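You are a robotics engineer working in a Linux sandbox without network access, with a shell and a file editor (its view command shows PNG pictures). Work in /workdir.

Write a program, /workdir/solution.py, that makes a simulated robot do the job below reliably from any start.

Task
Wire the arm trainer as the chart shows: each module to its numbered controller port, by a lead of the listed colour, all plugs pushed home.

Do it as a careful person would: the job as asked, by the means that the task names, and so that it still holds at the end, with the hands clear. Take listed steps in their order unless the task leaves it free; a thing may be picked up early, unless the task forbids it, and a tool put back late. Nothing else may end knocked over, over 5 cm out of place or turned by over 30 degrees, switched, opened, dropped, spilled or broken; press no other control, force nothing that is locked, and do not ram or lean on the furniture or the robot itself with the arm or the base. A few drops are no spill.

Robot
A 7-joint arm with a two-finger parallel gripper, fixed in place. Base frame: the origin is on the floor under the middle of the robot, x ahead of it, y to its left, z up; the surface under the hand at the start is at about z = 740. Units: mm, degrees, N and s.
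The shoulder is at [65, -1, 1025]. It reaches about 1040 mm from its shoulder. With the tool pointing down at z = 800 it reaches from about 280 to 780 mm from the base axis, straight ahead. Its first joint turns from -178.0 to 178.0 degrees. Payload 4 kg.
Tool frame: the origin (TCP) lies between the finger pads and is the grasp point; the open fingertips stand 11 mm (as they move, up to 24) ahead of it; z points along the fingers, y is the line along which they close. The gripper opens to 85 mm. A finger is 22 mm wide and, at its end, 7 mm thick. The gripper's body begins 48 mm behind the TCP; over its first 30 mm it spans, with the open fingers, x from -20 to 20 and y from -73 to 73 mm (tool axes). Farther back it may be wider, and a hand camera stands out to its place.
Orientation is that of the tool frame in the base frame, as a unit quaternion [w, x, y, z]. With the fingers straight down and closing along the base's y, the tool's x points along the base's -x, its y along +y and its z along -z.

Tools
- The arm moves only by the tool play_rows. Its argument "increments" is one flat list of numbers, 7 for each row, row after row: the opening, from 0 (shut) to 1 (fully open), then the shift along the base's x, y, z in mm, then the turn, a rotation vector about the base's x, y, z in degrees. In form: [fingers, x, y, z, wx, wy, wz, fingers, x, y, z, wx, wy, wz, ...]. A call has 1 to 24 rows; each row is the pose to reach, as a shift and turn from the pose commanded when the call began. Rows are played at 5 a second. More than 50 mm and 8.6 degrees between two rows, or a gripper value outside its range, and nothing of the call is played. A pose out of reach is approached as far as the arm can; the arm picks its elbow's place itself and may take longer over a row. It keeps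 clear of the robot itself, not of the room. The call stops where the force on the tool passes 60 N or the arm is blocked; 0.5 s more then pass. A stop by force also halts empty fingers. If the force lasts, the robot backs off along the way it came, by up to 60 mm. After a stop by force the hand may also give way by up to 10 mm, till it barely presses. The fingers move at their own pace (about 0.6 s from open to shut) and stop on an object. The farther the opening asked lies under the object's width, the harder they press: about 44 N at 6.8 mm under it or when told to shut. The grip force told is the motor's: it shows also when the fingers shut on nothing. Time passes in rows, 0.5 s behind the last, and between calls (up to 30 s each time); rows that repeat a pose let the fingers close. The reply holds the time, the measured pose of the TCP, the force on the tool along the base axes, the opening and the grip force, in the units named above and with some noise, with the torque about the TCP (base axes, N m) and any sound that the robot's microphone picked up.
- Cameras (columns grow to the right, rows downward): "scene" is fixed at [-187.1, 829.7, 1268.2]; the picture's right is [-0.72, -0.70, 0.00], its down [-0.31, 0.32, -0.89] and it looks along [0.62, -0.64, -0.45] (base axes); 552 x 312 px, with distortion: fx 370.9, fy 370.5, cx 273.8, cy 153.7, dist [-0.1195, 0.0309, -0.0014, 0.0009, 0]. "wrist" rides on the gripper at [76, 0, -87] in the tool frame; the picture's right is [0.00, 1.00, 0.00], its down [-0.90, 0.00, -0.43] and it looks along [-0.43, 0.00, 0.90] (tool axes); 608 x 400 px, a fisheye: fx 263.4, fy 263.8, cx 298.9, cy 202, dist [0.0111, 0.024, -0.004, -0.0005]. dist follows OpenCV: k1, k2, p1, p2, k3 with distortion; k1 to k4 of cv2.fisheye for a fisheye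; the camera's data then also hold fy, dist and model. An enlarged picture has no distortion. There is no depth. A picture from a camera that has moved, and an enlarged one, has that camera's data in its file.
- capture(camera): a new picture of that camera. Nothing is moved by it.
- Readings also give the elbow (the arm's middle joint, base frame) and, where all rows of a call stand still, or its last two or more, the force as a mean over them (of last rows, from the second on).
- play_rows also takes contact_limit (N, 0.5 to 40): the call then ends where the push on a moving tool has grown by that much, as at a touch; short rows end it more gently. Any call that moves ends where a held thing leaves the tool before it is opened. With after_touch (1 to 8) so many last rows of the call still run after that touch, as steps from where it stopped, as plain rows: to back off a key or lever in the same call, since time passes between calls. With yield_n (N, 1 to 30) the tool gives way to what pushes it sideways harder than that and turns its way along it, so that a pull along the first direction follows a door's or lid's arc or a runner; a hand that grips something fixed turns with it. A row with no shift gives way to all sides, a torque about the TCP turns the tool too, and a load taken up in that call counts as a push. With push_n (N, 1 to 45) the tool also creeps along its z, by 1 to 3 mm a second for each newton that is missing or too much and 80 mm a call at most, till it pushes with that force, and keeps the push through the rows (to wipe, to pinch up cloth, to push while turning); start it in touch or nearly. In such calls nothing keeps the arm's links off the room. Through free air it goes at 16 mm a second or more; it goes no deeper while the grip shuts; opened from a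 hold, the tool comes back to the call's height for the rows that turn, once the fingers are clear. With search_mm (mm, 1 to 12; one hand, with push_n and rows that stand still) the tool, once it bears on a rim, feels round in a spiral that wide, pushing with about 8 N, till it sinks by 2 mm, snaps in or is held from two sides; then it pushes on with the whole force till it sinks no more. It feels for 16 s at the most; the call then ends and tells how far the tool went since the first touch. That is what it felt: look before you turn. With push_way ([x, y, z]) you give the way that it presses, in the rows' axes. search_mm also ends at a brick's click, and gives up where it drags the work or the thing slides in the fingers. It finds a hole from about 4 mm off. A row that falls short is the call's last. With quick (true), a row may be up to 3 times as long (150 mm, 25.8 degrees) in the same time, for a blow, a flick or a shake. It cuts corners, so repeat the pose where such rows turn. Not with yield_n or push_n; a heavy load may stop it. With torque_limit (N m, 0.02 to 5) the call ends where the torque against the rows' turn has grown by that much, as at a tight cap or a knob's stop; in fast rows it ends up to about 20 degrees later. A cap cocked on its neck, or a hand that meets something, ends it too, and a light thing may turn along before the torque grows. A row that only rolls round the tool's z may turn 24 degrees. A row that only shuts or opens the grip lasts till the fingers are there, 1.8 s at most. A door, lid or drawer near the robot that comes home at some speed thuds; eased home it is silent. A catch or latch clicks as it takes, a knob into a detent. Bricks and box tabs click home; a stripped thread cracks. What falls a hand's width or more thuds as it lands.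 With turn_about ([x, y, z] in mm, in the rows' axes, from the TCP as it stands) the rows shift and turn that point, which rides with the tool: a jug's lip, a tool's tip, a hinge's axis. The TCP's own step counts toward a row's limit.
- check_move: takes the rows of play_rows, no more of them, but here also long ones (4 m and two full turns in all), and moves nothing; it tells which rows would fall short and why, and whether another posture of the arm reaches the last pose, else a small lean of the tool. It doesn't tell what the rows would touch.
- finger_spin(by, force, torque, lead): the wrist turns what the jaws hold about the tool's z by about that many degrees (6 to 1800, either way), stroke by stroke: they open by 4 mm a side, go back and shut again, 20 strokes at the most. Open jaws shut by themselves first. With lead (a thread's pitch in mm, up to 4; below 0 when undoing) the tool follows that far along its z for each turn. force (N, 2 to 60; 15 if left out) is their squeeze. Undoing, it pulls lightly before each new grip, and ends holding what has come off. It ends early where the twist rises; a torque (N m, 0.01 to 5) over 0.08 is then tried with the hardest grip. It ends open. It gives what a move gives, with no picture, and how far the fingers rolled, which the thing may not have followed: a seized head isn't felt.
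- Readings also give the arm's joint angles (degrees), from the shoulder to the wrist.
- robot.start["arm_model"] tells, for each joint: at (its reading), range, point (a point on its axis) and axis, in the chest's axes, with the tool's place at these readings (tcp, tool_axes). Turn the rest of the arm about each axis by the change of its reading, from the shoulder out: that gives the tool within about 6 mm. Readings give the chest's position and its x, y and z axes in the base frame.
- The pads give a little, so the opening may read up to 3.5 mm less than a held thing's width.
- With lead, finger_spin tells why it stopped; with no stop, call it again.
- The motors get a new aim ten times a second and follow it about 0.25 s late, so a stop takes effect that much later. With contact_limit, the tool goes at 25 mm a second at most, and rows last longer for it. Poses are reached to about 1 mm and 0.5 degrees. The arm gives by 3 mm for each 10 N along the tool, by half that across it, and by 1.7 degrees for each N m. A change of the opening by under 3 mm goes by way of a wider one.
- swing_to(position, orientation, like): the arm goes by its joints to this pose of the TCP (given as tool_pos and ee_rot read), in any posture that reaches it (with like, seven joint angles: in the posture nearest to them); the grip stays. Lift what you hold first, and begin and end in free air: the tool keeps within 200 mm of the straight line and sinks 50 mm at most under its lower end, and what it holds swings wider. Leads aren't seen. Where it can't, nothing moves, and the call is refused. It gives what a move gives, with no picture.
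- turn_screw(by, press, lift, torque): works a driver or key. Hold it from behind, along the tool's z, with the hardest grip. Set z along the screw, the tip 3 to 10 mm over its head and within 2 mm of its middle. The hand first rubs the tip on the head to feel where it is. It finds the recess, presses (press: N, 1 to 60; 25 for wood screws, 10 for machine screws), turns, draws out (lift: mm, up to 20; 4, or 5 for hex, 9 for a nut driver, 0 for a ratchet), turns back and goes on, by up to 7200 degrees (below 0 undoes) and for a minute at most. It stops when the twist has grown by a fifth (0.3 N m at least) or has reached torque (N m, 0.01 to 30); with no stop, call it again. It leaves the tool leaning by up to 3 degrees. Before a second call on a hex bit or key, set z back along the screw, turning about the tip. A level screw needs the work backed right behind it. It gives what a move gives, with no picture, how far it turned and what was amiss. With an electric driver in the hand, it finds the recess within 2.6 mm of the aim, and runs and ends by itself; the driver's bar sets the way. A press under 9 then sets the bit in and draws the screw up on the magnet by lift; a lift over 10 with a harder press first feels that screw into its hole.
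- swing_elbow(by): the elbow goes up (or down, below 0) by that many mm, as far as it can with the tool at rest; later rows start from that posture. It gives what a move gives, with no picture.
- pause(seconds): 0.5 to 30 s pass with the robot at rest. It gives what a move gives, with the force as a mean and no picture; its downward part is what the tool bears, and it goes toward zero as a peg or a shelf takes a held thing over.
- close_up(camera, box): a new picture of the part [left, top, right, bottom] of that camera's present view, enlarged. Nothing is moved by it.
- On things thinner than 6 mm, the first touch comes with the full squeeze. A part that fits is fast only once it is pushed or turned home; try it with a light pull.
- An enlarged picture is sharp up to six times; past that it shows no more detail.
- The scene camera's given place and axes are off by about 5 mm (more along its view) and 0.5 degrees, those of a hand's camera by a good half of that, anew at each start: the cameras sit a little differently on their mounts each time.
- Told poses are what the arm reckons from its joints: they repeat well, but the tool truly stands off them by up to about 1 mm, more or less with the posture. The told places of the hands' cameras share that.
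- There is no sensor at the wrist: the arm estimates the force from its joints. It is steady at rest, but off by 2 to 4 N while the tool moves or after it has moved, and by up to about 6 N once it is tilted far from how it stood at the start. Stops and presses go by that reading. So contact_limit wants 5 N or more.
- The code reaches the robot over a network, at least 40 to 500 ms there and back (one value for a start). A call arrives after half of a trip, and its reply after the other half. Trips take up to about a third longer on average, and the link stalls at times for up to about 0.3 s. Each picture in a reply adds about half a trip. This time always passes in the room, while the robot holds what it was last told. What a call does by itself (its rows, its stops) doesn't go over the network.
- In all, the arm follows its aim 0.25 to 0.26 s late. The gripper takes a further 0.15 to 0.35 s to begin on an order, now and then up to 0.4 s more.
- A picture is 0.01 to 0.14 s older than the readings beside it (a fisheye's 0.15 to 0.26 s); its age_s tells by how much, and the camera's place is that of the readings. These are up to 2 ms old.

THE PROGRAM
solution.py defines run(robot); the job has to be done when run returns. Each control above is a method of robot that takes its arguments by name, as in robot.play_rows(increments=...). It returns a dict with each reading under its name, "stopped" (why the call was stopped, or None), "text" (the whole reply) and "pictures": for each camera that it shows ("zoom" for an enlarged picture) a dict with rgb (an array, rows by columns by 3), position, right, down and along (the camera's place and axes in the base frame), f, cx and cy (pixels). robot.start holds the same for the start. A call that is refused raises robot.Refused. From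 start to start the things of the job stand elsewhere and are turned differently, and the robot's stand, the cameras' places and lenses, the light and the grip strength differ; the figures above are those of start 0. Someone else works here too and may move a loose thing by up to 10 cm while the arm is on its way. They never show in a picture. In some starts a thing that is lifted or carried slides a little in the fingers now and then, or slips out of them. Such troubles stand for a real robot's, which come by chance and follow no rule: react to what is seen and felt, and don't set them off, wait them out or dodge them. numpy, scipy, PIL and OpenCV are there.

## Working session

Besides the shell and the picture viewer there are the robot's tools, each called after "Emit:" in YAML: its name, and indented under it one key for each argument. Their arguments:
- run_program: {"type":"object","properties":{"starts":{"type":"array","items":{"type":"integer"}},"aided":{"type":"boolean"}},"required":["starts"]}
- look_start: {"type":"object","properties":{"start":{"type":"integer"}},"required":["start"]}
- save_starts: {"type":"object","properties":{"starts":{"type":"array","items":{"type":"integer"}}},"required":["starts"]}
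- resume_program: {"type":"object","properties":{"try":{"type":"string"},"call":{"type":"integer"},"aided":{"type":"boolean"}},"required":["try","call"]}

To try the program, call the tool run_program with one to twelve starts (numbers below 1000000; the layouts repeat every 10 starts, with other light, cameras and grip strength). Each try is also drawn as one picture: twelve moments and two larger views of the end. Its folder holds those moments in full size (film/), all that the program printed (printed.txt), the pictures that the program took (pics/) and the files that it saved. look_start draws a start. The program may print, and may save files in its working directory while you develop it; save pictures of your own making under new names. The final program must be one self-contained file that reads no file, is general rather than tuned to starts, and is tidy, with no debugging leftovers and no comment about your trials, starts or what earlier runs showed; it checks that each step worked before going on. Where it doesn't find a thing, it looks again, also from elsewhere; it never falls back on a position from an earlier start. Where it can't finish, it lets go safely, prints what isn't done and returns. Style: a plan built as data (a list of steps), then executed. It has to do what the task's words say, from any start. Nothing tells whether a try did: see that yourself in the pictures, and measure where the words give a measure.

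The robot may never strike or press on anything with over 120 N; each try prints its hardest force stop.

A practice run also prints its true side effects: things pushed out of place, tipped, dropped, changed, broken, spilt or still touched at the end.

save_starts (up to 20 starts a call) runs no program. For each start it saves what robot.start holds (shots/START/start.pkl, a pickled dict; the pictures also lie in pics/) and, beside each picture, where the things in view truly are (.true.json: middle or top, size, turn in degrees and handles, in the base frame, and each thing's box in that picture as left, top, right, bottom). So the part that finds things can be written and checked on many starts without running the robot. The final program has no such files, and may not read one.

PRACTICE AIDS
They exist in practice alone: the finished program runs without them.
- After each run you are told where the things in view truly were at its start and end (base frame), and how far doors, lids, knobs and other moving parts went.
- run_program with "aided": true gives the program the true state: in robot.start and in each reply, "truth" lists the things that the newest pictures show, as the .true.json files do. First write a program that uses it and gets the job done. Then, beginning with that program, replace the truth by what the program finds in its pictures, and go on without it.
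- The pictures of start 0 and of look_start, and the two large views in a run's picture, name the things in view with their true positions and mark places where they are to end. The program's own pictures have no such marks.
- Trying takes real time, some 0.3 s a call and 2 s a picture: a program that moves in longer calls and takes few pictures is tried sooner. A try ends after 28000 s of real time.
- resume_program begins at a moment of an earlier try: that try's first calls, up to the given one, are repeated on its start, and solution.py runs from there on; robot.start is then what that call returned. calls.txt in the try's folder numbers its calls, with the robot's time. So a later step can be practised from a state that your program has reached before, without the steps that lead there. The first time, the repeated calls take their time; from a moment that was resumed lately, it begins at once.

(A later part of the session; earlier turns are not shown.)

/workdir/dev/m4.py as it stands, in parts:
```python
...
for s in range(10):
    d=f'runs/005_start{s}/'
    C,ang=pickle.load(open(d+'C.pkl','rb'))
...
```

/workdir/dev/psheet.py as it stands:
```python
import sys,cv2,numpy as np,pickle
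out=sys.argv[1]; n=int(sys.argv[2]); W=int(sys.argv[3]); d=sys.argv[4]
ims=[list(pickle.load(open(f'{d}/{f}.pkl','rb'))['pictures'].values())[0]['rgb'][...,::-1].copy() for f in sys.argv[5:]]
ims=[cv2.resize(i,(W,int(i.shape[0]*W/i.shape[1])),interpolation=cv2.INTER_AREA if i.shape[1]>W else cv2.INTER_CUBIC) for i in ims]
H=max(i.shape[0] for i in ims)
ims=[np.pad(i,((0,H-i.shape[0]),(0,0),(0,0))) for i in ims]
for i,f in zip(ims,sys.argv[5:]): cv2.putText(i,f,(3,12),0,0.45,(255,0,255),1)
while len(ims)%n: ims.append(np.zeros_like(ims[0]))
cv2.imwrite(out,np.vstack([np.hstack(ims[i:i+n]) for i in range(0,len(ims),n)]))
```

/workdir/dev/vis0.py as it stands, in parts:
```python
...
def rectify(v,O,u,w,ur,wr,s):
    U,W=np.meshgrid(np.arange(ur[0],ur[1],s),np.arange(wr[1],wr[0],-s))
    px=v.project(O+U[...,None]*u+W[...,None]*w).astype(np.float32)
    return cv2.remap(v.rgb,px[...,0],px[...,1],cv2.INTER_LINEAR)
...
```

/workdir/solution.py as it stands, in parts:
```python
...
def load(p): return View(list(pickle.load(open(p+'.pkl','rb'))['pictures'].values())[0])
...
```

View /workdir/v/a.png

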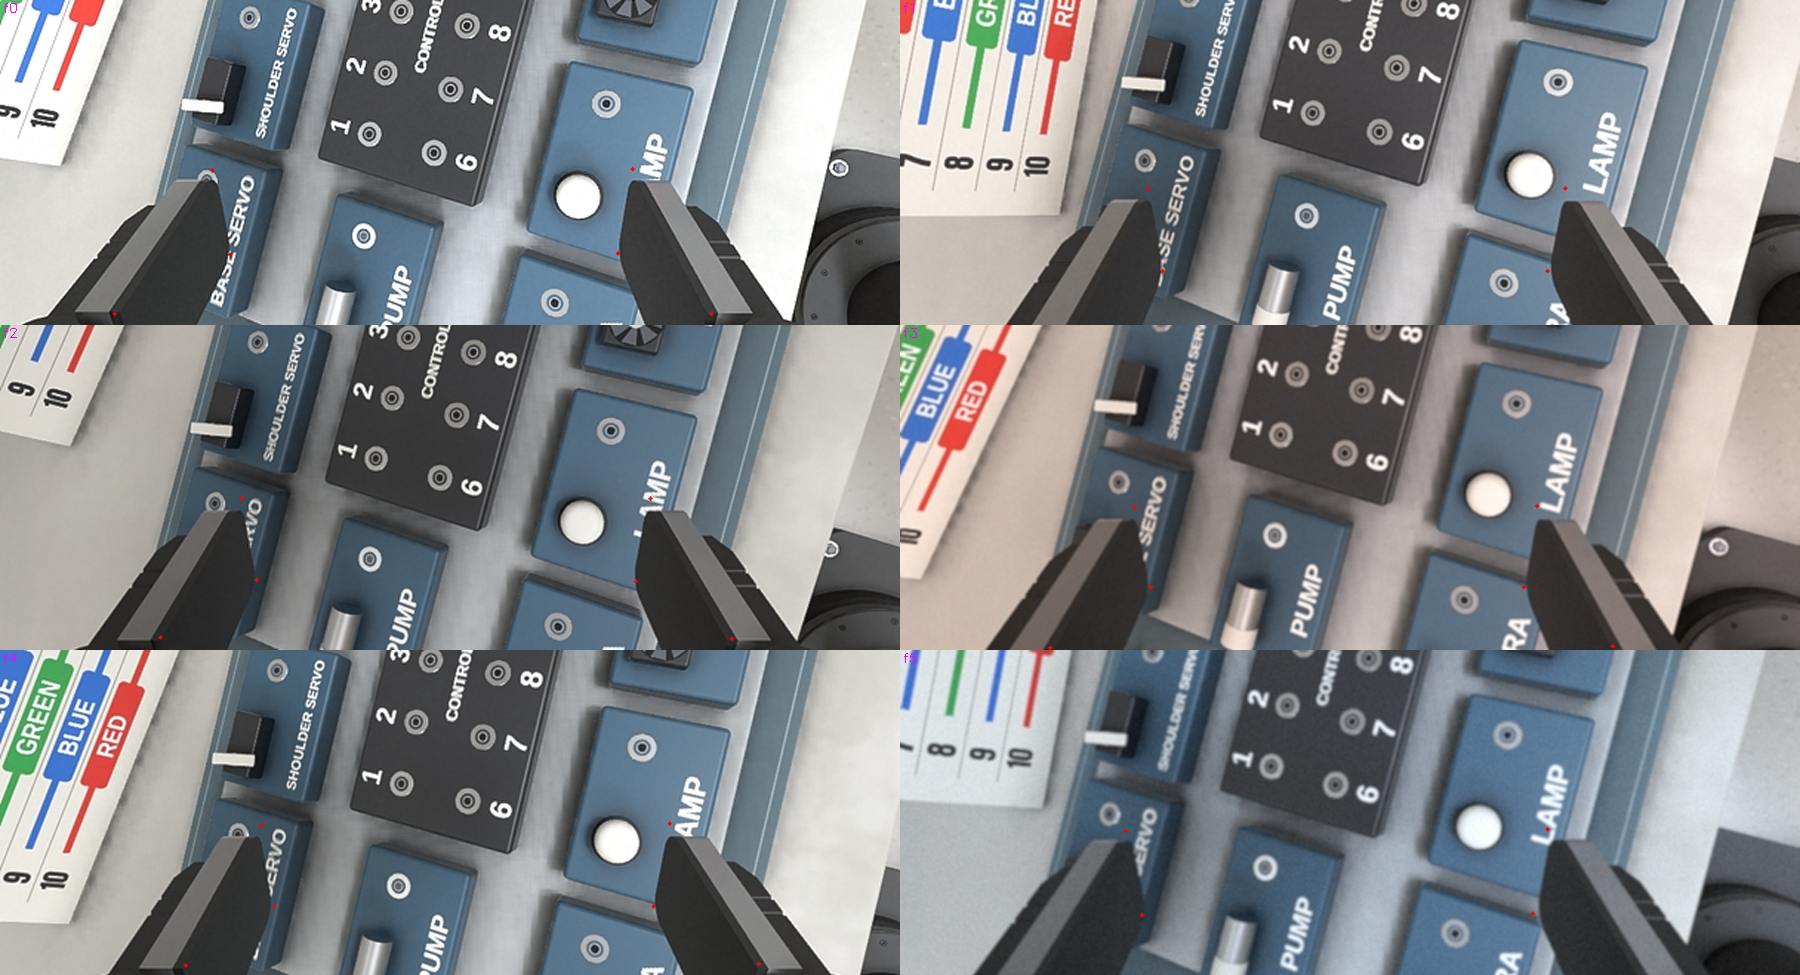

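```bash
cd /workdir; cat > dev/base2.py <<'E'
import time, pickle
import numpy as np, cv2
from scipy.spatial.transform import Rotation as Rot
def unit(v):
    v=np.asarray(v,float); return v/np.linalg.norm(v)
def q2R(q): return Rot.from_quat([q[1],q[2],q[3],q[0]]).as_matrix()
def hd(a): return np.array([np.cos(np.radians(a)),np.sin(np.radians(a)),0.])
UP=np.array([0,0,1.])
def ori(psi,lean):
    # camera side toward psi; lean>0: fingers point toward psi
    return Rot.from_euler('ZYX',[psi,-lean,180],degrees=True).as_matrix()
LOG=open('log.txt','w')
def log(*a): print(*a,file=LOG,flush=True)
class Arm:
    def __init__(s,robot):
        s.r=robot; s.last=robot.start; s.sync(); s.g=min(1,s.last['opening']/85); s.psi=180.; s.lean=0.
    def call(s,name,**k):
        t0=time.time(); r=getattr(s.r,name)(**k)
        t=' | '.join(l for l in r['text'].split('\n') if not l.startswith(('chest','ee_rot','elbow','joints allow','torque')))
        if name not in('capture','close_up'): log(f"[{name} {time.time()-t0:.1f}s]",t)
        if 'tool_pos' in r: s.last=r; s.sync()
        return r
    def sync(s):
        s.p=np.array(s.last['tool_pos']); s.R=q2R(s.last['ee_rot'])
    def go(s,p=None,psi=None,lean=None,g=None,step=45,hold=0,**k):
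        p=s.p if p is None else np.asarray(p,float); psi=s.psi if psi is None else psi; lean=s.lean if lean is None else lean; g=s.g if g is None else g
        n=int(max(1,np.ceil(np.linalg.norm(p-s.p)/step),np.ceil(np.hypot(psi-s.psi,lean-s.lean)/8)))
        P=[(s.p+(p-s.p)*i/n,ori(s.psi+(psi-s.psi)*i/n,s.lean+(lean-s.lean)*i/n)) for i in range(1,n+1)]; P+=P[-1:]*hold
        s.g=g; s.psi=psi; s.lean=lean
        for i in range(0,len(P),24):
            rows=[[g,*(q-s.p),*Rot.from_matrix(R@s.R.T).as_rotvec(degrees=True)] for q,R in P[i:i+24]]
            r=s.call('play_rows',increments=[float(x) for x in np.ravel(rows)],**k)
            if r['stopped']: break
        return r
    def rel(s,d,n=1,g=None,hold=0,**k):
        s.g=s.g if g is None else g
        rows=[[s.g,*(np.array(d)*min(i,n)/n),0,0,0] for i in range(1,n+1+hold)]
        return s.call('play_rows',increments=[float(x) for x in np.ravel(rows)],**k)
    def shot(s,name,cam='wrist',box=None):
        r=s.call('capture',camera=cam) if box is None else s.call('close_up',camera=cam,box=[int(b) for b in box])
        pickle.dump(r,open(name+'.pkl','wb')); log('shot',name)
        return r
E
python - <<'E'
import pickle,numpy as np
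x=pickle.load(open('/workdir/runs/005_start0/cal.pkl','rb')); P=x[7:].reshape(-1,2); print(P.round(1).tolist())
E
cat > dev/e4.py <<'E'
def run(robot):
    a=Arm(robot)
    ang=-46.1; u=hd(ang); v=hd(ang+90); O=np.array([OX,OY,750.])
    B=lambda x,y,z: O+u*x+v*y+UP*z
    th=30
    a.go([200,370,1000],psi=ang,g=0.3)
    P=np.array([230,347,756.]); pin=u
    R=ori(ang,90-th); z=R[:,2]
    tip=P-pin*1; tip[2]=750+11*np.cos(np.radians(th))+1
    a.go(tip-z*22+UP*80,lean=90-th)
    a.go(tip-z*22+UP*15); a.go(tip-z*22,step=5,contact_limit=6)
    a.rel([0,0,0],g=0,hold=1); a.shot('held',box=[240,170,360,290])
    pin_t=a.R.T@(P+24*pin-a.p); log('pin tip in tool',pin_t, a.R.T@pin)
    a.go(a.p+UP*200,step=30); a.go(B(-330,-140,400),lean=0,step=30,hold=2)
    sc=[150,0,450,300]
    a.shot('h1',cam='scene',box=sc); a.call('pause',seconds=0.5); a.shot('h2',cam='scene',box=sc)
    a.go(B(-340,-140,320),step=10,hold=1); a.shot('h3',cam='scene',box=sc)
    a.go(B(-300,-140,280),step=10,hold=1); a.shot('h4',cam='scene',box=sc)
    a.go(B(-200,-120,160),step=20,hold=1); a.shot('h5',cam='scene',box=sc)
    a.go(B(-140,-110,120),psi=ang-30,lean=-th,step=20,hold=1); a.shot('h6',cam='scene',box=sc)
    S=B(-135,-107,29.3); R=ori(a.psi,-th)
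    def at(d): return S+np.array(d)-R@pin_t
    a.go(at([0,0,8]),step=20,hold=1); a.go(at([0,0,8]),hold=1);a.shot('i1',box=[240,130,360,250]); a.shot('i1s',cam='scene',box=[230,160,310,240])
    for off in (3,2,1,0):
        a.go(at(R[:,1]*off+UP*3),hold=1); log('offset',off,'tip',a.p+a.R@pin_t-S)
        r=a.rel([0,0,-14],n=14,contact_limit=6); log('  tip',a.p+a.R@pin_t-S)
        a.shot(f'o{off}',box=[240,130,360,250])
        if off: a.go(a.p+UP*12,step=5)
    for i in range(8):
        a.rel([0,0,-2],hold=1); log('  tip',a.p+a.R@pin_t-S)
        if a.last['force'][2]>25: break
    a.shot('home',box=[240,130,360,250]); a.shot('homes',cam='scene',box=[230,160,310,240])
    for i in range(7):
        a.rel([0,0,2],hold=1); log('  tip',a.p+a.R@pin_t-S)
        if a.last['force'][2]<-5: break
    a.rel([0,0,0],hold=2,push_n=20,push_way=[0,0,-1],search_mm=4); log('  tip',a.p+a.R@pin_t-S)
    a.rel([0,0,0],g=0.28,hold=1); a.shot('open',box=[240,130,360,250])
    a.rel(-a.R[:,2]*60,n=3); a.rel(UP*100,n=3); a.shot('end',cam='scene',box=[170,130,330,312]); a.shot('endw')
E
python - <<'E'
import pickle,numpy as np
x=pickle.load(open('/workdir/runs/005_start0/cal.pkl','rb')); P=x[7:].reshape(-1,2)
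d=np.linalg.norm(P[:,None]-P[None],axis=2); k=((d>1)&(d<45)).any(1); O=P[k].mean(0); print(k.sum(),O)
open('/workdir/solution.py','w').write(open('/workdir/dev/base2.py').read()+f'OX,OY={O[0]},{O[1]}\n'+open('/workdir/dev/e4.py').read())
E
```

```text
[[532.5, 447.5], [608.6, 368.0], [499.6, 334.2], [525.9, 306.7], [552.1, 279.3], [578.5, 251.8], [449.4, 367.9], [469.3, 305.1], [495.5, 277.6], [521.8, 250.2], [548.1, 222.7], [366.4, 288.2], [442.4, 208.7], [684.7, 288.4], [761.0, 208.9], [604.7, 224.3], [677.8, 129.3], [574.4, 195.2], [518.5, 129.2], [594.7, 49.7]]
10 [536.97597316 264.71490889]
```

Emit:
run_program:
  starts: [0]

```text
start 0: the program ran to its end; ended at 87 s after 62 calls; force stops 0; side effects: none; picture: runs/006_start0/film.png
truly, at the start (base frame, mm): orange lead middle [334.0, 578.0, 753.0]; orange plug middle [386.0, 497.0, 756.0], turned -40.0 degrees; orange plug middle [413.0, 523.0, 756.0], turned -50.0 degrees; orange lead middle [894.0, 101.0, 753.0]; yellow lead middle [178.0, 428.0, 753.0]; yellow plug middle [230.0, 347.0, 756.0], turned -40.0 degrees; yellow plug middle [257.0, 373.0, 756.0], turned -50.0 degrees; yellow lead middle [738.0, -49.0, 753.0]; yellow plug middle [660.0, 5.0, 756.0], turned -43.0 degrees; yellow plug middle [687.0, 32.0, 756.0], turned -48.0 degrees; blue lead middle [386.0, 628.0, 753.0]; blue plug middle [437.0, 547.0, 756.0], turned -39.0 degrees; blue plug middle [465.0, 573.0, 756.0], turned -48.0 degrees; blue lead middle [790.0, 1.0, 753.0]; blue plug middle [711.0, 55.0, 756.0], turned -41.0 degrees; blue plug middle [739.0, 82.0, 756.0], turned -46.0 degrees
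truly, at the end (base frame, mm): orange lead middle [334.0, 578.0, 753.0]; orange plug middle [386.0, 497.0, 756.0], turned 24.0 degrees; orange plug middle [413.0, 523.0, 756.0], turned 26.0 degrees; orange lead middle [894.0, 101.0, 753.0]; orange plug middle [815.0, 155.0, 756.0], turned -127.0 degrees; orange plug middle [842.0, 182.0, 756.0], turned -127.0 degrees; yellow lead middle [281.0, 343.0, 782.0]; yellow plug middle [362.0, 290.0, 790.0], turned -75.0 degrees; yellow plug middle [177.0, 440.0, 756.0], turned -124.0 degrees; yellow plug middle [660.0, 5.0, 756.0], turned -127.0 degrees; yellow plug middle [687.0, 32.0, 756.0], turned -127.0 degrees; blue lead middle [386.0, 628.0, 753.0]; blue plug middle [437.0, 547.0, 756.0], turned 26.0 degrees; blue plug middle [465.0, 573.0, 756.0], turned 26.0 degrees; blue lead middle [790.0, 1.0, 753.0]; blue plug middle [711.0, 55.0, 756.0], turned -127.0 degrees
```

```bash
cd /workdir; D=$(ls -d runs/* | tail -1); sed -e 's/joint angles/q/; s/finger_force/ff/; s/| mean force: [^|]*//' $D/log.txt | cut -c1-330; python dev/psheet.py v/a.png 6 320 $D h1 h2 h3 h4 h5 h6 held i1 o3 o2 o1 o0 home open i1s homes end endw
```

```text
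[play_rows 4.4s] t: 5.3 | tool_pos: [185.1, 367.6, 1014.0] | force: [1.0, -0.4, 1.5] | opening: 25.6 | ff: 0.0 | q: [88.2, 13.1, 21.7, 98.4, -5.4, 69.5, -72.2]
[play_rows 2.0s] t: 6.9 | tool_pos: [200.4, 370.4, 1000.2] | force: [1.6, 0.2, 0.5] | opening: 25.6 | ff: 0.0 | q: [92.5, 15.6, 30.3, 98.8, -8.3, 68.1, -106.2]
[play_rows 2.5s] t: 9.5 | tool_pos: [215.3, 361.5, 851.5] | force: [-0.4, -0.4, 0.7] | opening: 25.6 | ff: 0.0 | q: [107.9, 60.1, 26.9, 83.5, 18.7, 84.0, -140.0]
[play_rows 1.0s] t: 10.5 | tool_pos: [216.2, 361.4, 786.8] | force: [-0.3, -0.8, 1.7] | opening: 25.6 | ff: 0.1 | q: [107.1, 67.2, 25.7, 82.0, 16.7, 79.4, -142.7]
[play_rows 1.9s] t: 11.8 | tool_pos: [216.0, 361.6, 771.4] | force: [-0.6, -0.8, 3.1] | opening: 25.6 | ff: 0.1 | q: [107.0, 68.8, 25.4, 81.5, 16.2, 78.4, -143.3]
[play_rows 2.7s] t: 13.4 | tool_pos: [215.9, 361.6, 771.6] | force: [-1.0, -1.9, 3.0] | opening: 12.0 | ff: 43.8 | q: [107.0, 68.9, 25.4, 81.4, 16.2, 78.5, -143.2]
shot held
pin tip in tool [8.67200268e+00 1.91245817e-02 4.61560676e+01] [0.50062853 0.00087691 0.86566177]
[play_rows 4.9s] t: 15.4 | tool_pos: [216.5, 361.5, 971.9] | force: [-0.2, 0.2, 0.7] | opening: 12.0 | ff: 43.9 | q: [109.2, 48.5, 29.9, 81.4, 22.6, 94.8, -132.4]
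[play_rows 8.4s] t: 18.4 | tool_pos: [207.1, 405.1, 1149.9] | force: [0.2, -0.8, 2.1] | opening: 12.0 | ff: 43.2 | q: [80.6, 16.1, 15.6, 68.7, -4.1, 95.6, -112.1]
shot h1
[pause 2.1s] t: 19.6 | tool_pos: [207.2, 405.2, 1149.7] | force: [0.2, -0.7, 2.1] | opening: 12.0 | ff: 43.8 | q: [80.6, 16.2, 15.6, 68.7, -4.0, 95.6, -112.2]
shot h2
[play_rows 4.5s] t: 22.2 | tool_pos: [200.0, 412.4, 1069.3] | force: [0.8, 0.4, 1.3] | opening: 12.0 | ff: 43.7 | q: [81.0, 17.4, 14.3, 81.7, -4.6, 81.6, -112.7]
shot h3
[play_rows 4.3s] t: 24.3 | tool_pos: [228.8, 383.6, 1030.4] | force: [0.2, -1.1, 2.1] | opening: 12.0 | ff: 44.1 | q: [77.4, 16.2, 15.1, 90.6, -4.3, 73.8, -107.9]
shot h4
[play_rows 7.1s] t: 26.7 | tool_pos: [311.6, 326.0, 910.0] | force: [0.4, -0.2, 0.1] | opening: 12.0 | ff: 43.1 | q: [64.0, 23.1, 16.1, 105.4, -7.7, 52.6, -90.7]
shot h5
[play_rows 6.2s] t: 28.8 | tool_pos: [360.7, 289.7, 869.7] | force: [0.6, 1.4, 2.3] | opening: 12.0 | ff: 43.9 | q: [28.3, 27.0, 7.9, 119.6, -53.2, 43.1, -54.3]
shot h6
[play_rows 2.7s] t: 30.2 | tool_pos: [369.5, 272.7, 831.6] | force: [1.3, 0.7, 0.5] | opening: 12.0 | ff: 44.1 | q: [23.5, 32.4, 6.0, 121.0, -58.4, 40.2, -44.6]
[play_rows 3.1s] t: 31.2 | tool_pos: [370.5, 272.1, 831.9] | force: [1.5, 0.7, 0.2] | opening: 12.0 | ff: 43.3 | q: [23.5, 32.5, 6.1, 120.6, -57.8, 40.6, -44.6]
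shot i1
shot i1s
[play_rows 3.2s] t: 32.3 | tool_pos: [366.5, 271.8, 826.6] | force: [0.9, 0.8, 0.4] | opening: 12.0 | ff: 43.6 | q: [23.6, 32.7, 5.5, 121.9, -59.4, 38.8, -43.4]
offset 3 tip [-3.28043876 -1.0091804   2.93037677]
[play_rows 6.3s] t: 34.5 | tool_pos: [367.0, 272.0, 824.0] | force: [0.9, 1.7, 1.8] | opening: 12.0 | ff: 44.0 | q: [23.4, 33.1, 5.3, 121.9, -59.8, 38.5, -42.8] | stopped in row 7: the force on the tool changed by as much as was asked; the commanded pose now lies on the row's line, as far along as the tool got
  tip [-2.78043876 -0.8091804   0.33037677]
shot o3
[play_rows 3.3s] t: 35.7 | tool_pos: [366.8, 272.2, 835.8] | force: [1.2, 0.8, 0.4] | opening: 12.0 | ff: 44.0 | q: [23.6, 31.6, 6.0, 121.4, -58.0, 40.3, -45.1]
[play_rows 3.0s] t: 36.7 | tool_pos: [368.1, 272.3, 826.6] | force: [1.0, 0.3, 1.5] | opening: 12.0 | ff: 43.3 | q: [23.1, 33.1, 5.5, 121.2, -58.8, 39.7, -43.3]
offset 2 tip [-2.00470574 -0.29042278  3.03177543]
[play_rows 9.0s] t: 40.1 | tool_pos: [369.6, 272.4, 815.7] | force: [1.7, -0.4, 1.0] | opening: 12.0 | ff: 43.6 | q: [22.5, 34.6, 4.5, 121.6, -60.8, 38.1, -40.9] | stopped in row 14: the force on the tool changed by as much as was asked; the commanded pose now lies on the row's line, as far along as the tool got
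  tip [-0.2336087  -0.16761009 -7.88304794]
shot o2
[play_rows 3.1s] t: 41.3 | tool_pos: [368.0, 271.7, 828.6] | force: [0.3, 0.2, 0.4] | opening: 12.0 | ff: 44.1 | q: [23.6, 32.8, 5.8, 121.1, -58.0, 39.8, -44.5]
[play_rows 3.3s] t: 42.3 | tool_pos: [369.8, 273.0, 826.2] | force: [0.7, -0.7, 0.7] | opening: 12.0 | ff: 44.0 | q: [23.5, 33.1, 5.6, 121.0, -58.7, 39.3, -44.4]
offset 1 tip [-0.30632868  0.2147103   2.56546338]
[play_rows 7.1s] t: 45.6 | tool_pos: [369.5, 272.6, 815.8] | force: [2.8, -0.1, 0.7] | opening: 12.0 | ff: 43.7 | q: [22.8, 34.6, 4.8, 121.4, -60.4, 38.1, -42.1] | stopped in row 14: the force on the tool changed by as much as was asked; the commanded pose now lies on the row's line, as far along as the tool got
  tip [-0.60632868 -0.1852897  -7.83453662]
shot o1
[play_rows 3.7s] t: 46.8 | tool_pos: [369.2, 273.4, 828.4] | force: [2.7, -0.4, 2.1] | opening: 12.0 | ff: 43.7 | q: [23.7, 32.9, 5.7, 120.8, -58.0, 39.8, -44.8]
[play_rows 3.4s] t: 47.8 | tool_pos: [370.1, 272.3, 825.9] | force: [1.7, 0.2, 1.6] | opening: 12.0 | ff: 43.6 | q: [22.9, 33.2, 5.2, 121.2, -59.0, 39.2, -43.1]
offset 0 tip [ 0.20764866 -0.33651837  2.29808322]
[play_rows 10.8s] t: 51.3 | tool_pos: [369.6, 272.2, 815.5] | force: [2.1, 0.0, 2.0] | opening: 12.0 | ff: 43.7 | q: [22.2, 34.6, 4.2, 121.9, -61.3, 37.6, -40.6] | stopped in row 14: the force on the tool changed by as much as was asked; the commanded pose now lies on the row's line, as far along as the tool got
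  tip [-0.15640637 -0.26830658 -8.05492931]
shot o0
[play_rows 2.4s] t: 52.3 | tool_pos: [369.7, 272.2, 815.5] | force: [1.7, -0.8, 4.7] | opening: 12.0 | ff: 43.1 | q: [22.1, 34.6, 4.1, 121.8, -61.4, 37.7, -40.5]
  tip [-0.12889701 -0.23534127 -8.0377228 ]
[play_rows 2.8s] t: 53.3 | tool_pos: [369.7, 272.1, 815.3] | force: [1.2, -1.4, 8.4] | opening: 12.0 | ff: 43.5 | q: [21.9, 34.7, 4.0, 121.9, -61.5, 37.7, -40.2]
  tip [-0.06960289 -0.24808697 -8.21206681]
[play_rows 2.8s] t: 54.3 | tool_pos: [369.5, 272.0, 814.2] | force: [1.2, -1.5, 11.5] | opening: 12.0 | ff: 43.7 | q: [21.7, 34.9, 3.9, 121.9, -61.8, 37.7, -39.7]
  tip [-0.29225295 -0.23407202 -9.27026462]
[play_rows 2.7s] t: 55.2 | tool_pos: [369.6, 272.2, 811.6] | force: [1.2, -0.5, 9.2] | opening: 12.0 | ff: 43.9 | q: [21.5, 35.3, 3.7, 122.0, -62.2, 37.3, -39.2]
  tip [ -0.19225295  -0.03407202 -11.87026462]
[play_rows 2.5s] t: 56.2 | tool_pos: [369.5, 272.1, 809.9] | force: [1.3, -1.2, 11.0] | opening: 12.0 | ff: 43.8 | q: [21.4, 35.6, 3.5, 122.0, -62.6, 37.2, -38.7] | heard: snap
  tip [ -0.37360626  -0.07004956 -13.54108701]
[play_rows 2.3s] t: 57.1 | tool_pos: [369.6, 272.0, 809.8] | force: [0.7, -2.0, 15.4] | opening: 12.0 | ff: 43.9 | q: [21.1, 35.7, 3.4, 122.0, -62.7, 37.3, -38.4]
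  tip [ -0.34545334  -0.09991009 -13.61026463]
[play_rows 1.9s] t: 58.1 | tool_pos: [369.7, 271.9, 809.8] | force: [0.1, -2.0, 19.7] | opening: 12.0 | ff: 43.8 | q: [21.0, 35.8, 3.4, 121.9, -62.6, 37.5, -38.4]
  tip [ -0.25868747  -0.08022136 -13.56638716]
[play_rows 3.2s] t: 59.0 | tool_pos: [369.7, 271.9, 809.7] | force: [-0.5, -3.0, 24.0] | opening: 12.0 | ff: 43.6 | q: [20.9, 35.9, 3.3, 121.9, -62.7, 37.6, -38.2]
  tip [ -0.3403024   -0.01642514 -13.63652336]
shot home
shot homes
[play_rows 2.5s] t: 60.2 | tool_pos: [369.7, 271.9, 809.8] | force: [0.0, -2.2, 19.6] | opening: 12.0 | ff: 43.6 | q: [21.0, 35.8, 3.4, 121.8, -62.6, 37.5, -38.4]
  tip [ -0.26851336  -0.08652129 -13.56782359]
[play_rows 2.4s] t: 61.1 | tool_pos: [369.7, 272.0, 809.8] | force: [0.6, -1.7, 15.0] | opening: 12.0 | ff: 44.0 | q: [21.1, 35.8, 3.4, 121.8, -62.5, 37.5, -38.6]
  tip [ -0.31764008  -0.04870604 -13.58593103]
[play_rows 2.3s] t: 62.1 | tool_pos: [369.7, 272.1, 809.9] | force: [1.2, -0.8, 10.1] | opening: 12.0 | ff: 43.9 | q: [21.3, 35.7, 3.5, 121.8, -62.3, 37.4, -38.9]
  tip [ -0.3047033   -0.08742539 -13.53633022]
[play_rows 2.6s] t: 63.0 | tool_pos: [369.7, 272.2, 809.9] | force: [1.8, 0.0, 5.6] | opening: 12.0 | ff: 43.9 | q: [21.5, 35.6, 3.6, 121.8, -62.2, 37.3, -39.2]
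  tip [ -0.29137743  -0.10734886 -13.5796807 ]
[play_rows 2.4s] t: 64.0 | tool_pos: [369.6, 272.3, 810.0] | force: [2.2, 0.5, 0.6] | opening: 12.0 | ff: 43.5 | q: [21.8, 35.5, 3.7, 121.8, -62.0, 37.2, -39.6]
  tip [ -0.29675642  -0.19145907 -13.55165519]
[play_rows 3.1s] t: 65.0 | tool_pos: [369.6, 272.5, 810.1] | force: [2.6, 0.2, -5.3] | opening: 12.0 | ff: 43.6 | q: [22.1, 35.4, 3.9, 121.8, -61.8, 37.1, -40.1]
  tip [ -0.27460352  -0.12435253 -13.49920073]
[play_rows 56.9s] t: 82.1 | tool_pos: [365.8, 275.0, 810.2] | force: [1.4, -6.6, 9.6] | opening: 12.0 | ff: 44.3 | q: [22.2, 35.4, 3.2, 121.6, -60.9, 37.0, -40.3] | the tool went since the first touch: [-3.8, 2.7, 0.2]
  tip [ -4.33440759   2.25699724 -13.41775647]
[play_rows 3.3s] t: 84.4 | tool_pos: [365.8, 274.9, 810.2] | force: [2.6, 0.1, 1.1] | opening: 23.7 | ff: 0.0 | q: [22.1, 35.5, 3.2, 121.5, -60.7, 37.2, -40.2]
shot open
[play_rows 0.9s] t: 85.7 | tool_pos: [372.7, 248.1, 858.1] | force: [0.9, 0.1, 2.0] | opening: 23.7 | ff: 0.1 | q: [20.6, 28.8, 7.4, 120.2, -52.2, 45.2, -46.6]
[play_rows 0.8s] t: 86.8 | tool_pos: [371.9, 247.8, 958.0] | force: [2.6, 0.6, 0.8] | opening: 23.7 | ff: 0.1 | q: [23.9, 17.0, 11.1, 113.2, -40.6, 58.4, -63.7]
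shot end
shot endw
```

View /workdir/v/a.png

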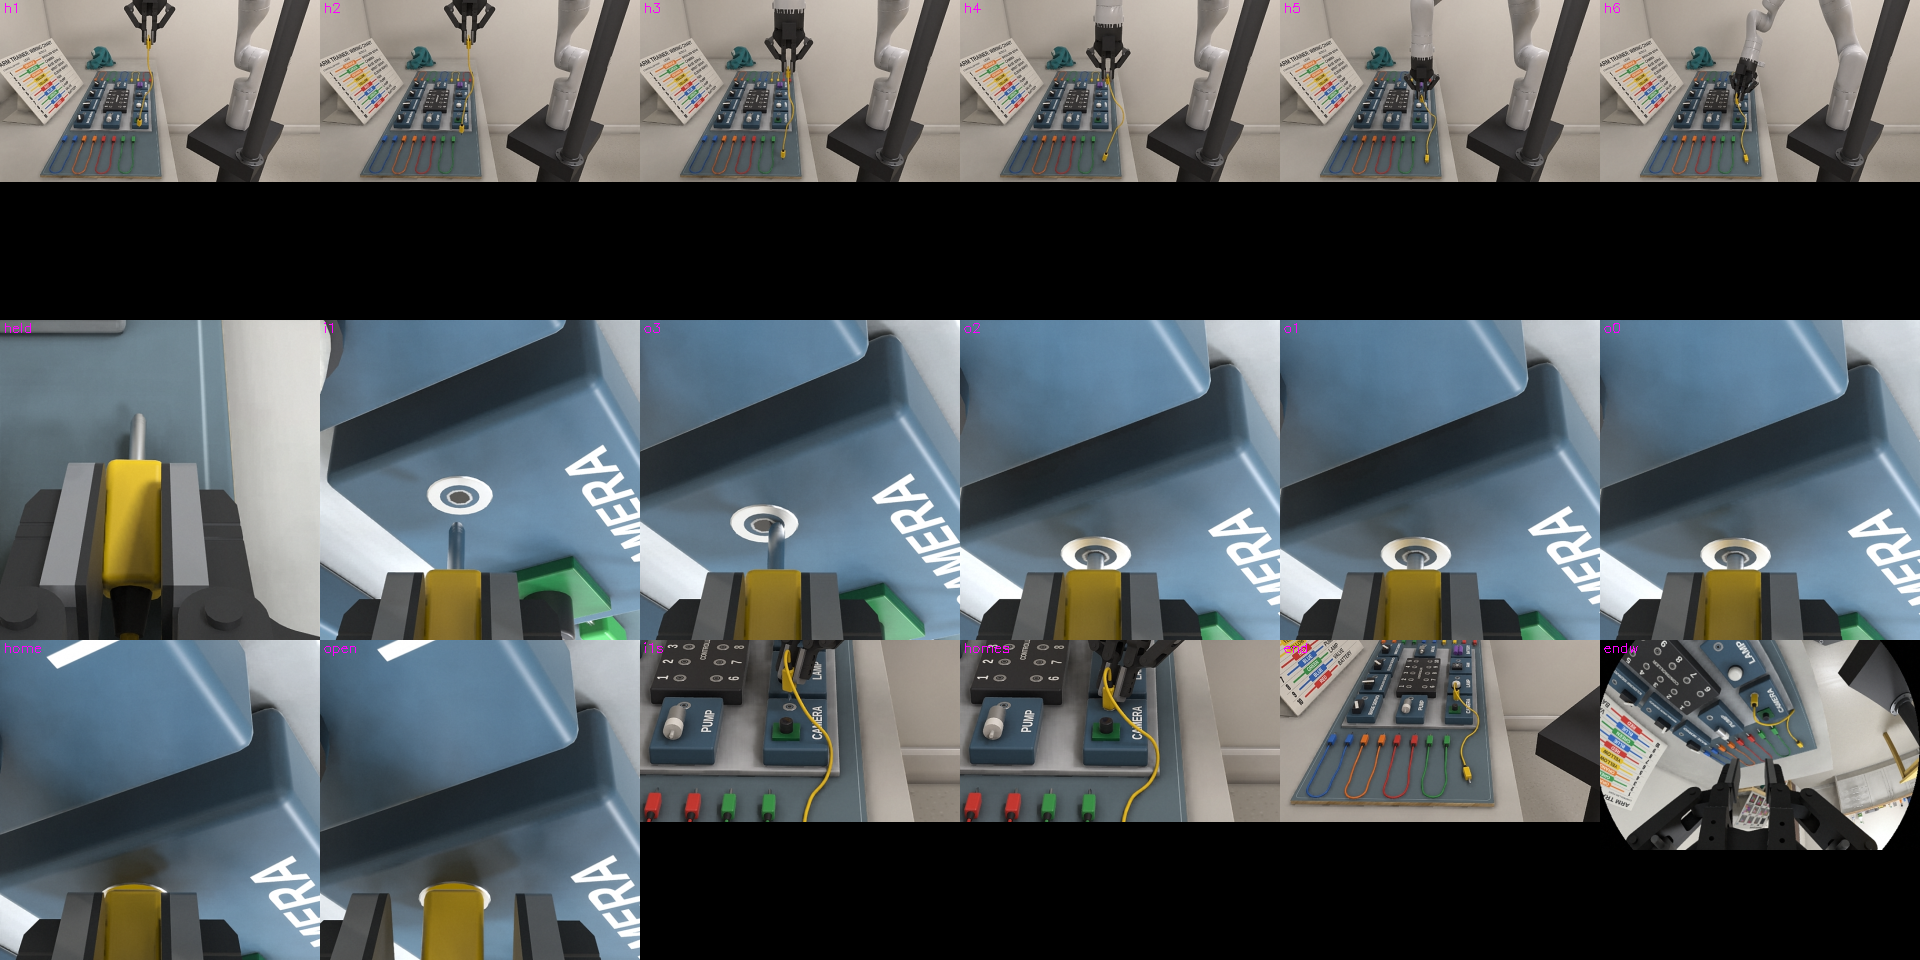

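```bash
cd /workdir; cat > dev/e5.py <<'E'
def run(robot):
    a=Arm(robot)
    def q(tag): log('   >>',tag,np.round(a.last['joint angles']).astype(int).tolist(),'t',a.last['t'],'err',np.round(Rot.from_matrix(a.R@ori(a.psi,a.lean).T).magnitude()*57.3,1),a.last['stopped'])
    az=8
    for rel in (-45,-20,0,35):
        a.go(hd(az)*600+UP*1000,psi=az+rel,lean=0,g=0.3); q(f'vert {rel}')
        a.go(hd(az)*760+UP*900,lean=60); q('lean')
        a.go(hd(az)*760+UP*830); q('low')
        a.go(hd(az)*740+UP*1150); q('high')
        s=-1 if rel<=0 else 1
        a.go(hd(az)*640+UP*950,psi=az+rel+s*30,lean=10); q('mid')
        a.go(hd(az+10)*600+UP*900,psi=az+s*140,lean=-30); q('ins')
        if rel==-45:
            rows=[]
            for d,w in (([0,0,100],[0,0,-90]),([400,0,0],[0,0,-90]),([0,0,0],[0,0,90]),([0,0,0],[0,0,170])): rows+=[0.3,*d,*w]
            t0=time.time(); r=robot.check_move(increments=rows); log('   >>',time.time()-t0,r)
            a.shot('s1',cam='scene',box=[200,0,400,200])
    a.go(hd(70)*430+UP*1000,psi=44+0,lean=0); q('show')
    a.shot('s2',cam='scene'); 
    from_=a.p
    a.shot('s3',cam='scene',box=[220,0,400,180])
    a.go(psi=-46); a.shot('s4',cam='scene',box=[220,0,400,180])
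    a.call('swing_elbow',by=300); q('elbow')
    r=a.rel([0,0,0]); 
    rows=[]
    for i in range(1,7): rows+=[0.3,0,0,0,0,0,23*i]
    a.call('play_rows',increments=rows); q('roll')
    rows=[]
    for i in range(1,5): rows+=[0.3,20*i,0,0,0,0,-23*i]
    try: a.call('play_rows',increments=rows); q('roll+shift')
    except robot.Refused as e: log('   >>',e)
E
cat dev/base2.py dev/e5.py > solution.py
```

```text
(no output)
```

Emit:
run_program:
  starts: [0]

```text
start 0: the program ran to its end; ended at 78 s after 36 calls; force stops 0; side effects: none; picture: runs/007_start0/film.png
truly, at the start (base frame, mm): orange lead middle [334.0, 578.0, 753.0]; orange plug middle [386.0, 497.0, 756.0], turned -40.0 degrees; orange plug middle [413.0, 523.0, 756.0], turned -50.0 degrees; orange lead middle [894.0, 101.0, 753.0]; yellow lead middle [178.0, 428.0, 753.0]; yellow plug middle [230.0, 347.0, 756.0], turned -40.0 degrees; yellow plug middle [257.0, 373.0, 756.0], turned -50.0 degrees; yellow lead middle [738.0, -49.0, 753.0]; yellow plug middle [660.0, 5.0, 756.0], turned -43.0 degrees; yellow plug middle [687.0, 32.0, 756.0], turned -48.0 degrees; blue lead middle [386.0, 628.0, 753.0]; blue plug middle [437.0, 547.0, 756.0], turned -39.0 degrees; blue plug middle [465.0, 573.0, 756.0], turned -48.0 degrees; blue lead middle [790.0, 1.0, 753.0]; blue plug middle [711.0, 55.0, 756.0], turned -41.0 degrees; blue plug middle [739.0, 82.0, 756.0], turned -46.0 degrees
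truly, at the end (base frame, mm): orange lead middle [334.0, 578.0, 753.0]; orange plug middle [386.0, 497.0, 756.0], turned -40.0 degrees; orange plug middle [413.0, 523.0, 756.0], turned -50.0 degrees; orange lead middle [894.0, 101.0, 753.0]; orange plug middle [815.0, 155.0, 756.0], turned -43.0 degrees; orange plug middle [842.0, 182.0, 756.0], turned -48.0 degrees; yellow lead middle [178.0, 428.0, 753.0]; yellow plug middle [230.0, 347.0, 756.0], turned -40.0 degrees; yellow plug middle [257.0, 373.0, 756.0], turned -50.0 degrees; yellow lead middle [738.0, -49.0, 753.0]; yellow plug middle [660.0, 5.0, 756.0], turned -43.0 degrees; yellow plug middle [687.0, 32.0, 756.0], turned -48.0 degrees; blue lead middle [386.0, 628.0, 753.0]; blue plug middle [437.0, 547.0, 756.0], turned -39.0 degrees; blue plug middle [465.0, 573.0, 756.0], turned -48.0 degrees; blue lead middle [790.0, 1.0, 753.0]
```

```bash
cd /workdir; D=$(ls -d runs/* | tail -1); grep '>>' $D/log.txt | cut -c1-900; grep -v '>>' $D/log.txt | grep -o 'q: .*\|joint angles.*' | cut -d'|' -f2- | grep -v '^joint' | sort | uniq -c | head; python dev/psheet.py v/a.png 2 600 $D s3 s4
```

```text
   >> vert -45 [34, 39, 49, 69, -28, 84, -25] t 6.7 err 0.4 None
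   >> lean [63, 73, 73, 86, -24, 22, -55] t 9.0 err 0.5 None
   >> low [63, 80, 70, 86, -26, 20, -59] t 10.0 err 0.3 None
   >> high [66, 51, 83, 74, -14, 45, -44] t 12.3 err 0.4 None
   >> mid [42, 51, 63, 69, -36, 79, -54] t 14.4 err 0.1 None
   >> ins [50, 40, 63, 110, -79, 57, -80] t 17.0 err 0.3 None
   >> 0.6749539375305176 {'stopped': None, 'text': 'would fall short: row 1, 2, 3 (row 1: joint 7 at its end (1 is at the shoulder); short by 17.0 mm and 15.0 degrees; another posture of the arm reaches the last pose)', 'would fall short': 'row 1, 2, 3 (row 1: joint 7 at its end (1 is at the shoulder); short by 17.0 mm and 15.0 degrees; another posture of the arm reaches the last pose)', 'pictures': {}}
   >> vert -20 [34, 39, 49, 70, -28, 84, 0] t 20.9 err 0.6 None
   >> lean [38, 47, 27, 105, -37, -24, 2] t 23.4 err 0.5 None
   >> low [36, 55, 23, 104, -36, -31, -3] t 24.3 err 0.3 None
   >> high [67, 37, 79, 93, -45, 22, 9] t 27.2 err 0.2 None
   >> mid [46, 52, 72, 75, -45, 77, -21] t 30.1 err 0.2 None
   >> ins [55, 48, 76, 110, -85, 70, -78] t 33.3 err 0.6 None
   >> vert 0 [37, 42, 59, 70, -36, 87, 25] t 37.5 err 0.3 None
   >> lean [46, 59, 61, 111, -146, 47, 112] t 40.5 err 0.4 None
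   >> low [45, 69, 59, 111, -154, 52, 114] t 41.5 err 0.2 None
   >> high [55, 27, 69, 97, -82, 28, 66] t 43.8 err 0.4 None
   >> mid [48, 54, 79, 78, -53, 78, 5] t 46.1 err 0.5 None
   >> ins [57, 55, 85, 111, -89, 79, -77] t 49.7 err 0.5 None
   >> vert 35 [37, 42, 58, 70, -35, 86, 59] t 54.9 err 0.5 None
   >> lean [6, 50, 24, 95, -107, 58, 132] t 57.3 err 0.4 None
   >> low [4, 58, 22, 95, -114, 60, 141] t 58.2 err 0.5 None
   >> high [10, 27, 30, 83, -78, 60, 92] t 60.4 err 0.4 None
   >> mid [24, 42, 40, 72, -37, 75, 91] t 62.7 err 0.7 None
   >> ins [62, 38, 42, 100, 4, 35, 115] t 65.4 err 0.7 None
   >> show [102, 18, 32, 96, -10, 68, -24] t 70.2 err 0.5 None
   >> elbow [102, 18, 32, 96, -10, 68, -113] t 74.3 err 0.5 None
   >> roll [33, 34, -73, 94, 34, 77, -19] t 77.6 err 138.0 None
   >> row 1 steps farther than a row can; nothing moved
      1  out of reach, approached as far as the arm can: row 1
```

View /workdir/v/a.png

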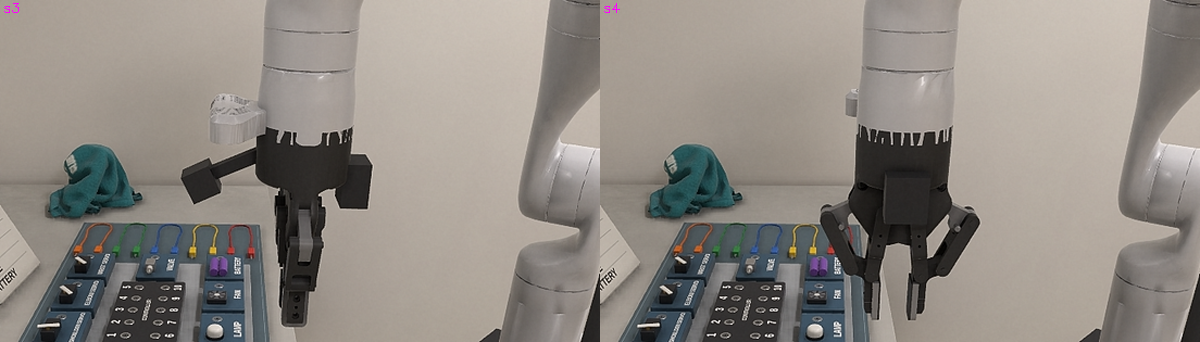

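```bash
cd /workdir; cat > dev/m5.py <<'E'
import sys,re; sys.path.insert(0,'dev')
from vis0 import *
d='runs/007_start0/'
p=hd(70)*430+[0,0,1000.]
out=[]
for n,psi,ax in (('s3',44,0),('s4',-46,1)):
    R=Rot.from_euler('ZYX',[psi,0,180],degrees=True).as_matrix()
    v=load(d+n); print(R.T@(v.c-p))
    im=rectify(v,p,R[:,ax],-R[:,2],(-120,120),(-50,260),0.4).copy()
    for k in range(-120,121,20): cv2.line(im,(int((k+120)/0.4),0),(int((k+120)/0.4),999),(0,255,0) if k==0 else (255,255,0),1); cv2.putText(im,str(k),(int((k+120)/0.4),770),0,0.4,(255,0,0),1)
    for k in range(-40,261,20): cv2.line(im,(0,int((260-k)/0.4)),(999,int((260-k)/0.4)),(0,255,0) if k==0 else (255,255,0),1); cv2.putText(im,str(-k),(0,int((260-k)/0.4)),0,0.4,(255,0,0),1)
    out.append(cv2.addWeighted(im,0.4,rectify(v,p,R[:,ax],-R[:,2],(-120,120),(-50,260),0.4),0.9,0))
cv2.imwrite('v/a.png',np.hstack(out)[...,::-1])
E
python dev/m5.py
```

```text
[  55.28813342 -538.30722033 -268.2       ]
[-538.30722033  -55.28813342 -268.2       ]
```

View /workdir/v/a.png

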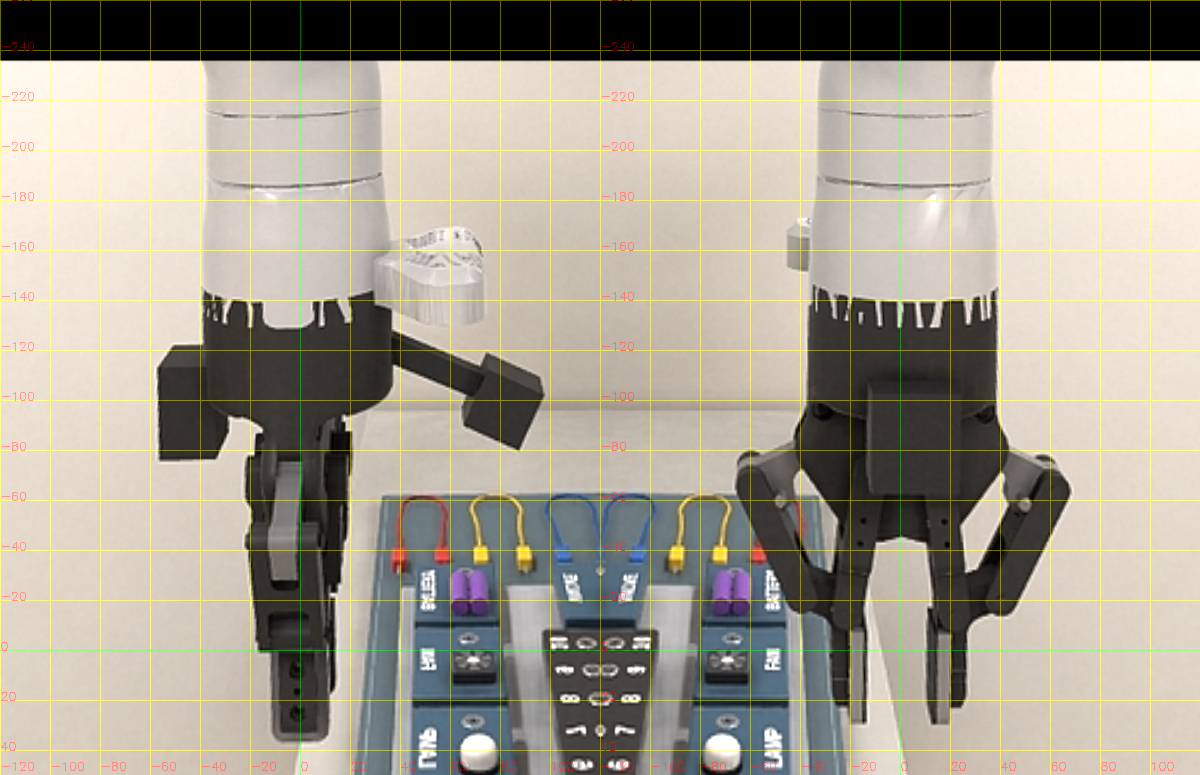

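```bash
cd /workdir; cat > dev/m6.py <<'E'
import sys; sys.path.insert(0,'dev')
from vis0 import *
out=[]
for s in range(10):
    d=f'runs/005_start{s}/'
    C,ang=pickle.load(open(d+'C.pkl','rb'))
    g=load(d+'v0').rgb.reshape(-1,3).astype(float); lum=g.min(1); sel=(lum>np.percentile(lum,55))&(g.max(1)<250)
    wb=np.median(g[sel]/g[sel].mean(1,keepdims=True),0)
    H=np.zeros((100,360))
    for n in ('v0l','v0r','v0a','v0b','v1c'):
        im=cv2.GaussianBlur(load(d+n).rgb.astype(np.float32),(0,0),0.7)/wb.astype(np.float32)
        h=cv2.cvtColor(im/255,cv2.COLOR_RGB2HSV); k=h[...,2]>0.15
        H+=np.histogram2d(h[k][:,1],(h[k][:,0]+30)%360,(100,360),((0,1),(0,360)))[0]
    im=cv2.resize((np.log1p(H)/7*255).clip(0,255).astype(np.uint8)[::-1,:290],None,fx=2,fy=2,interpolation=0); im=cv2.applyColorMap(im,cv2.COLORMAP_INFERNO)
    for a in (0,30,60,120,180,210,240): cv2.line(im,((a+30)*2,0),((a+30)*2,8),(255,255,255),1); cv2.putText(im,str(a),((a+30)*2+2,12),0,0.35,(255,255,255))
    for a in (0.4,0.6,0.8): cv2.line(im,(0,int(200-a*200)),(580,int(200-a*200)),(90,90,90),1)
    out.append(im)
    if s==0: v=load(d+'v0l'); print(v.rgb.shape,v.f,v.pp)
out+= [out[0]*0]*2
cv2.imwrite('v/a.png',np.vstack([np.hstack(out[i:i+3]) for i in range(0,12,3)]))
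E
python dev/m6.py
```

```text
(608, 608, 3) [228.3 228.3] [489.3 489.3]
```

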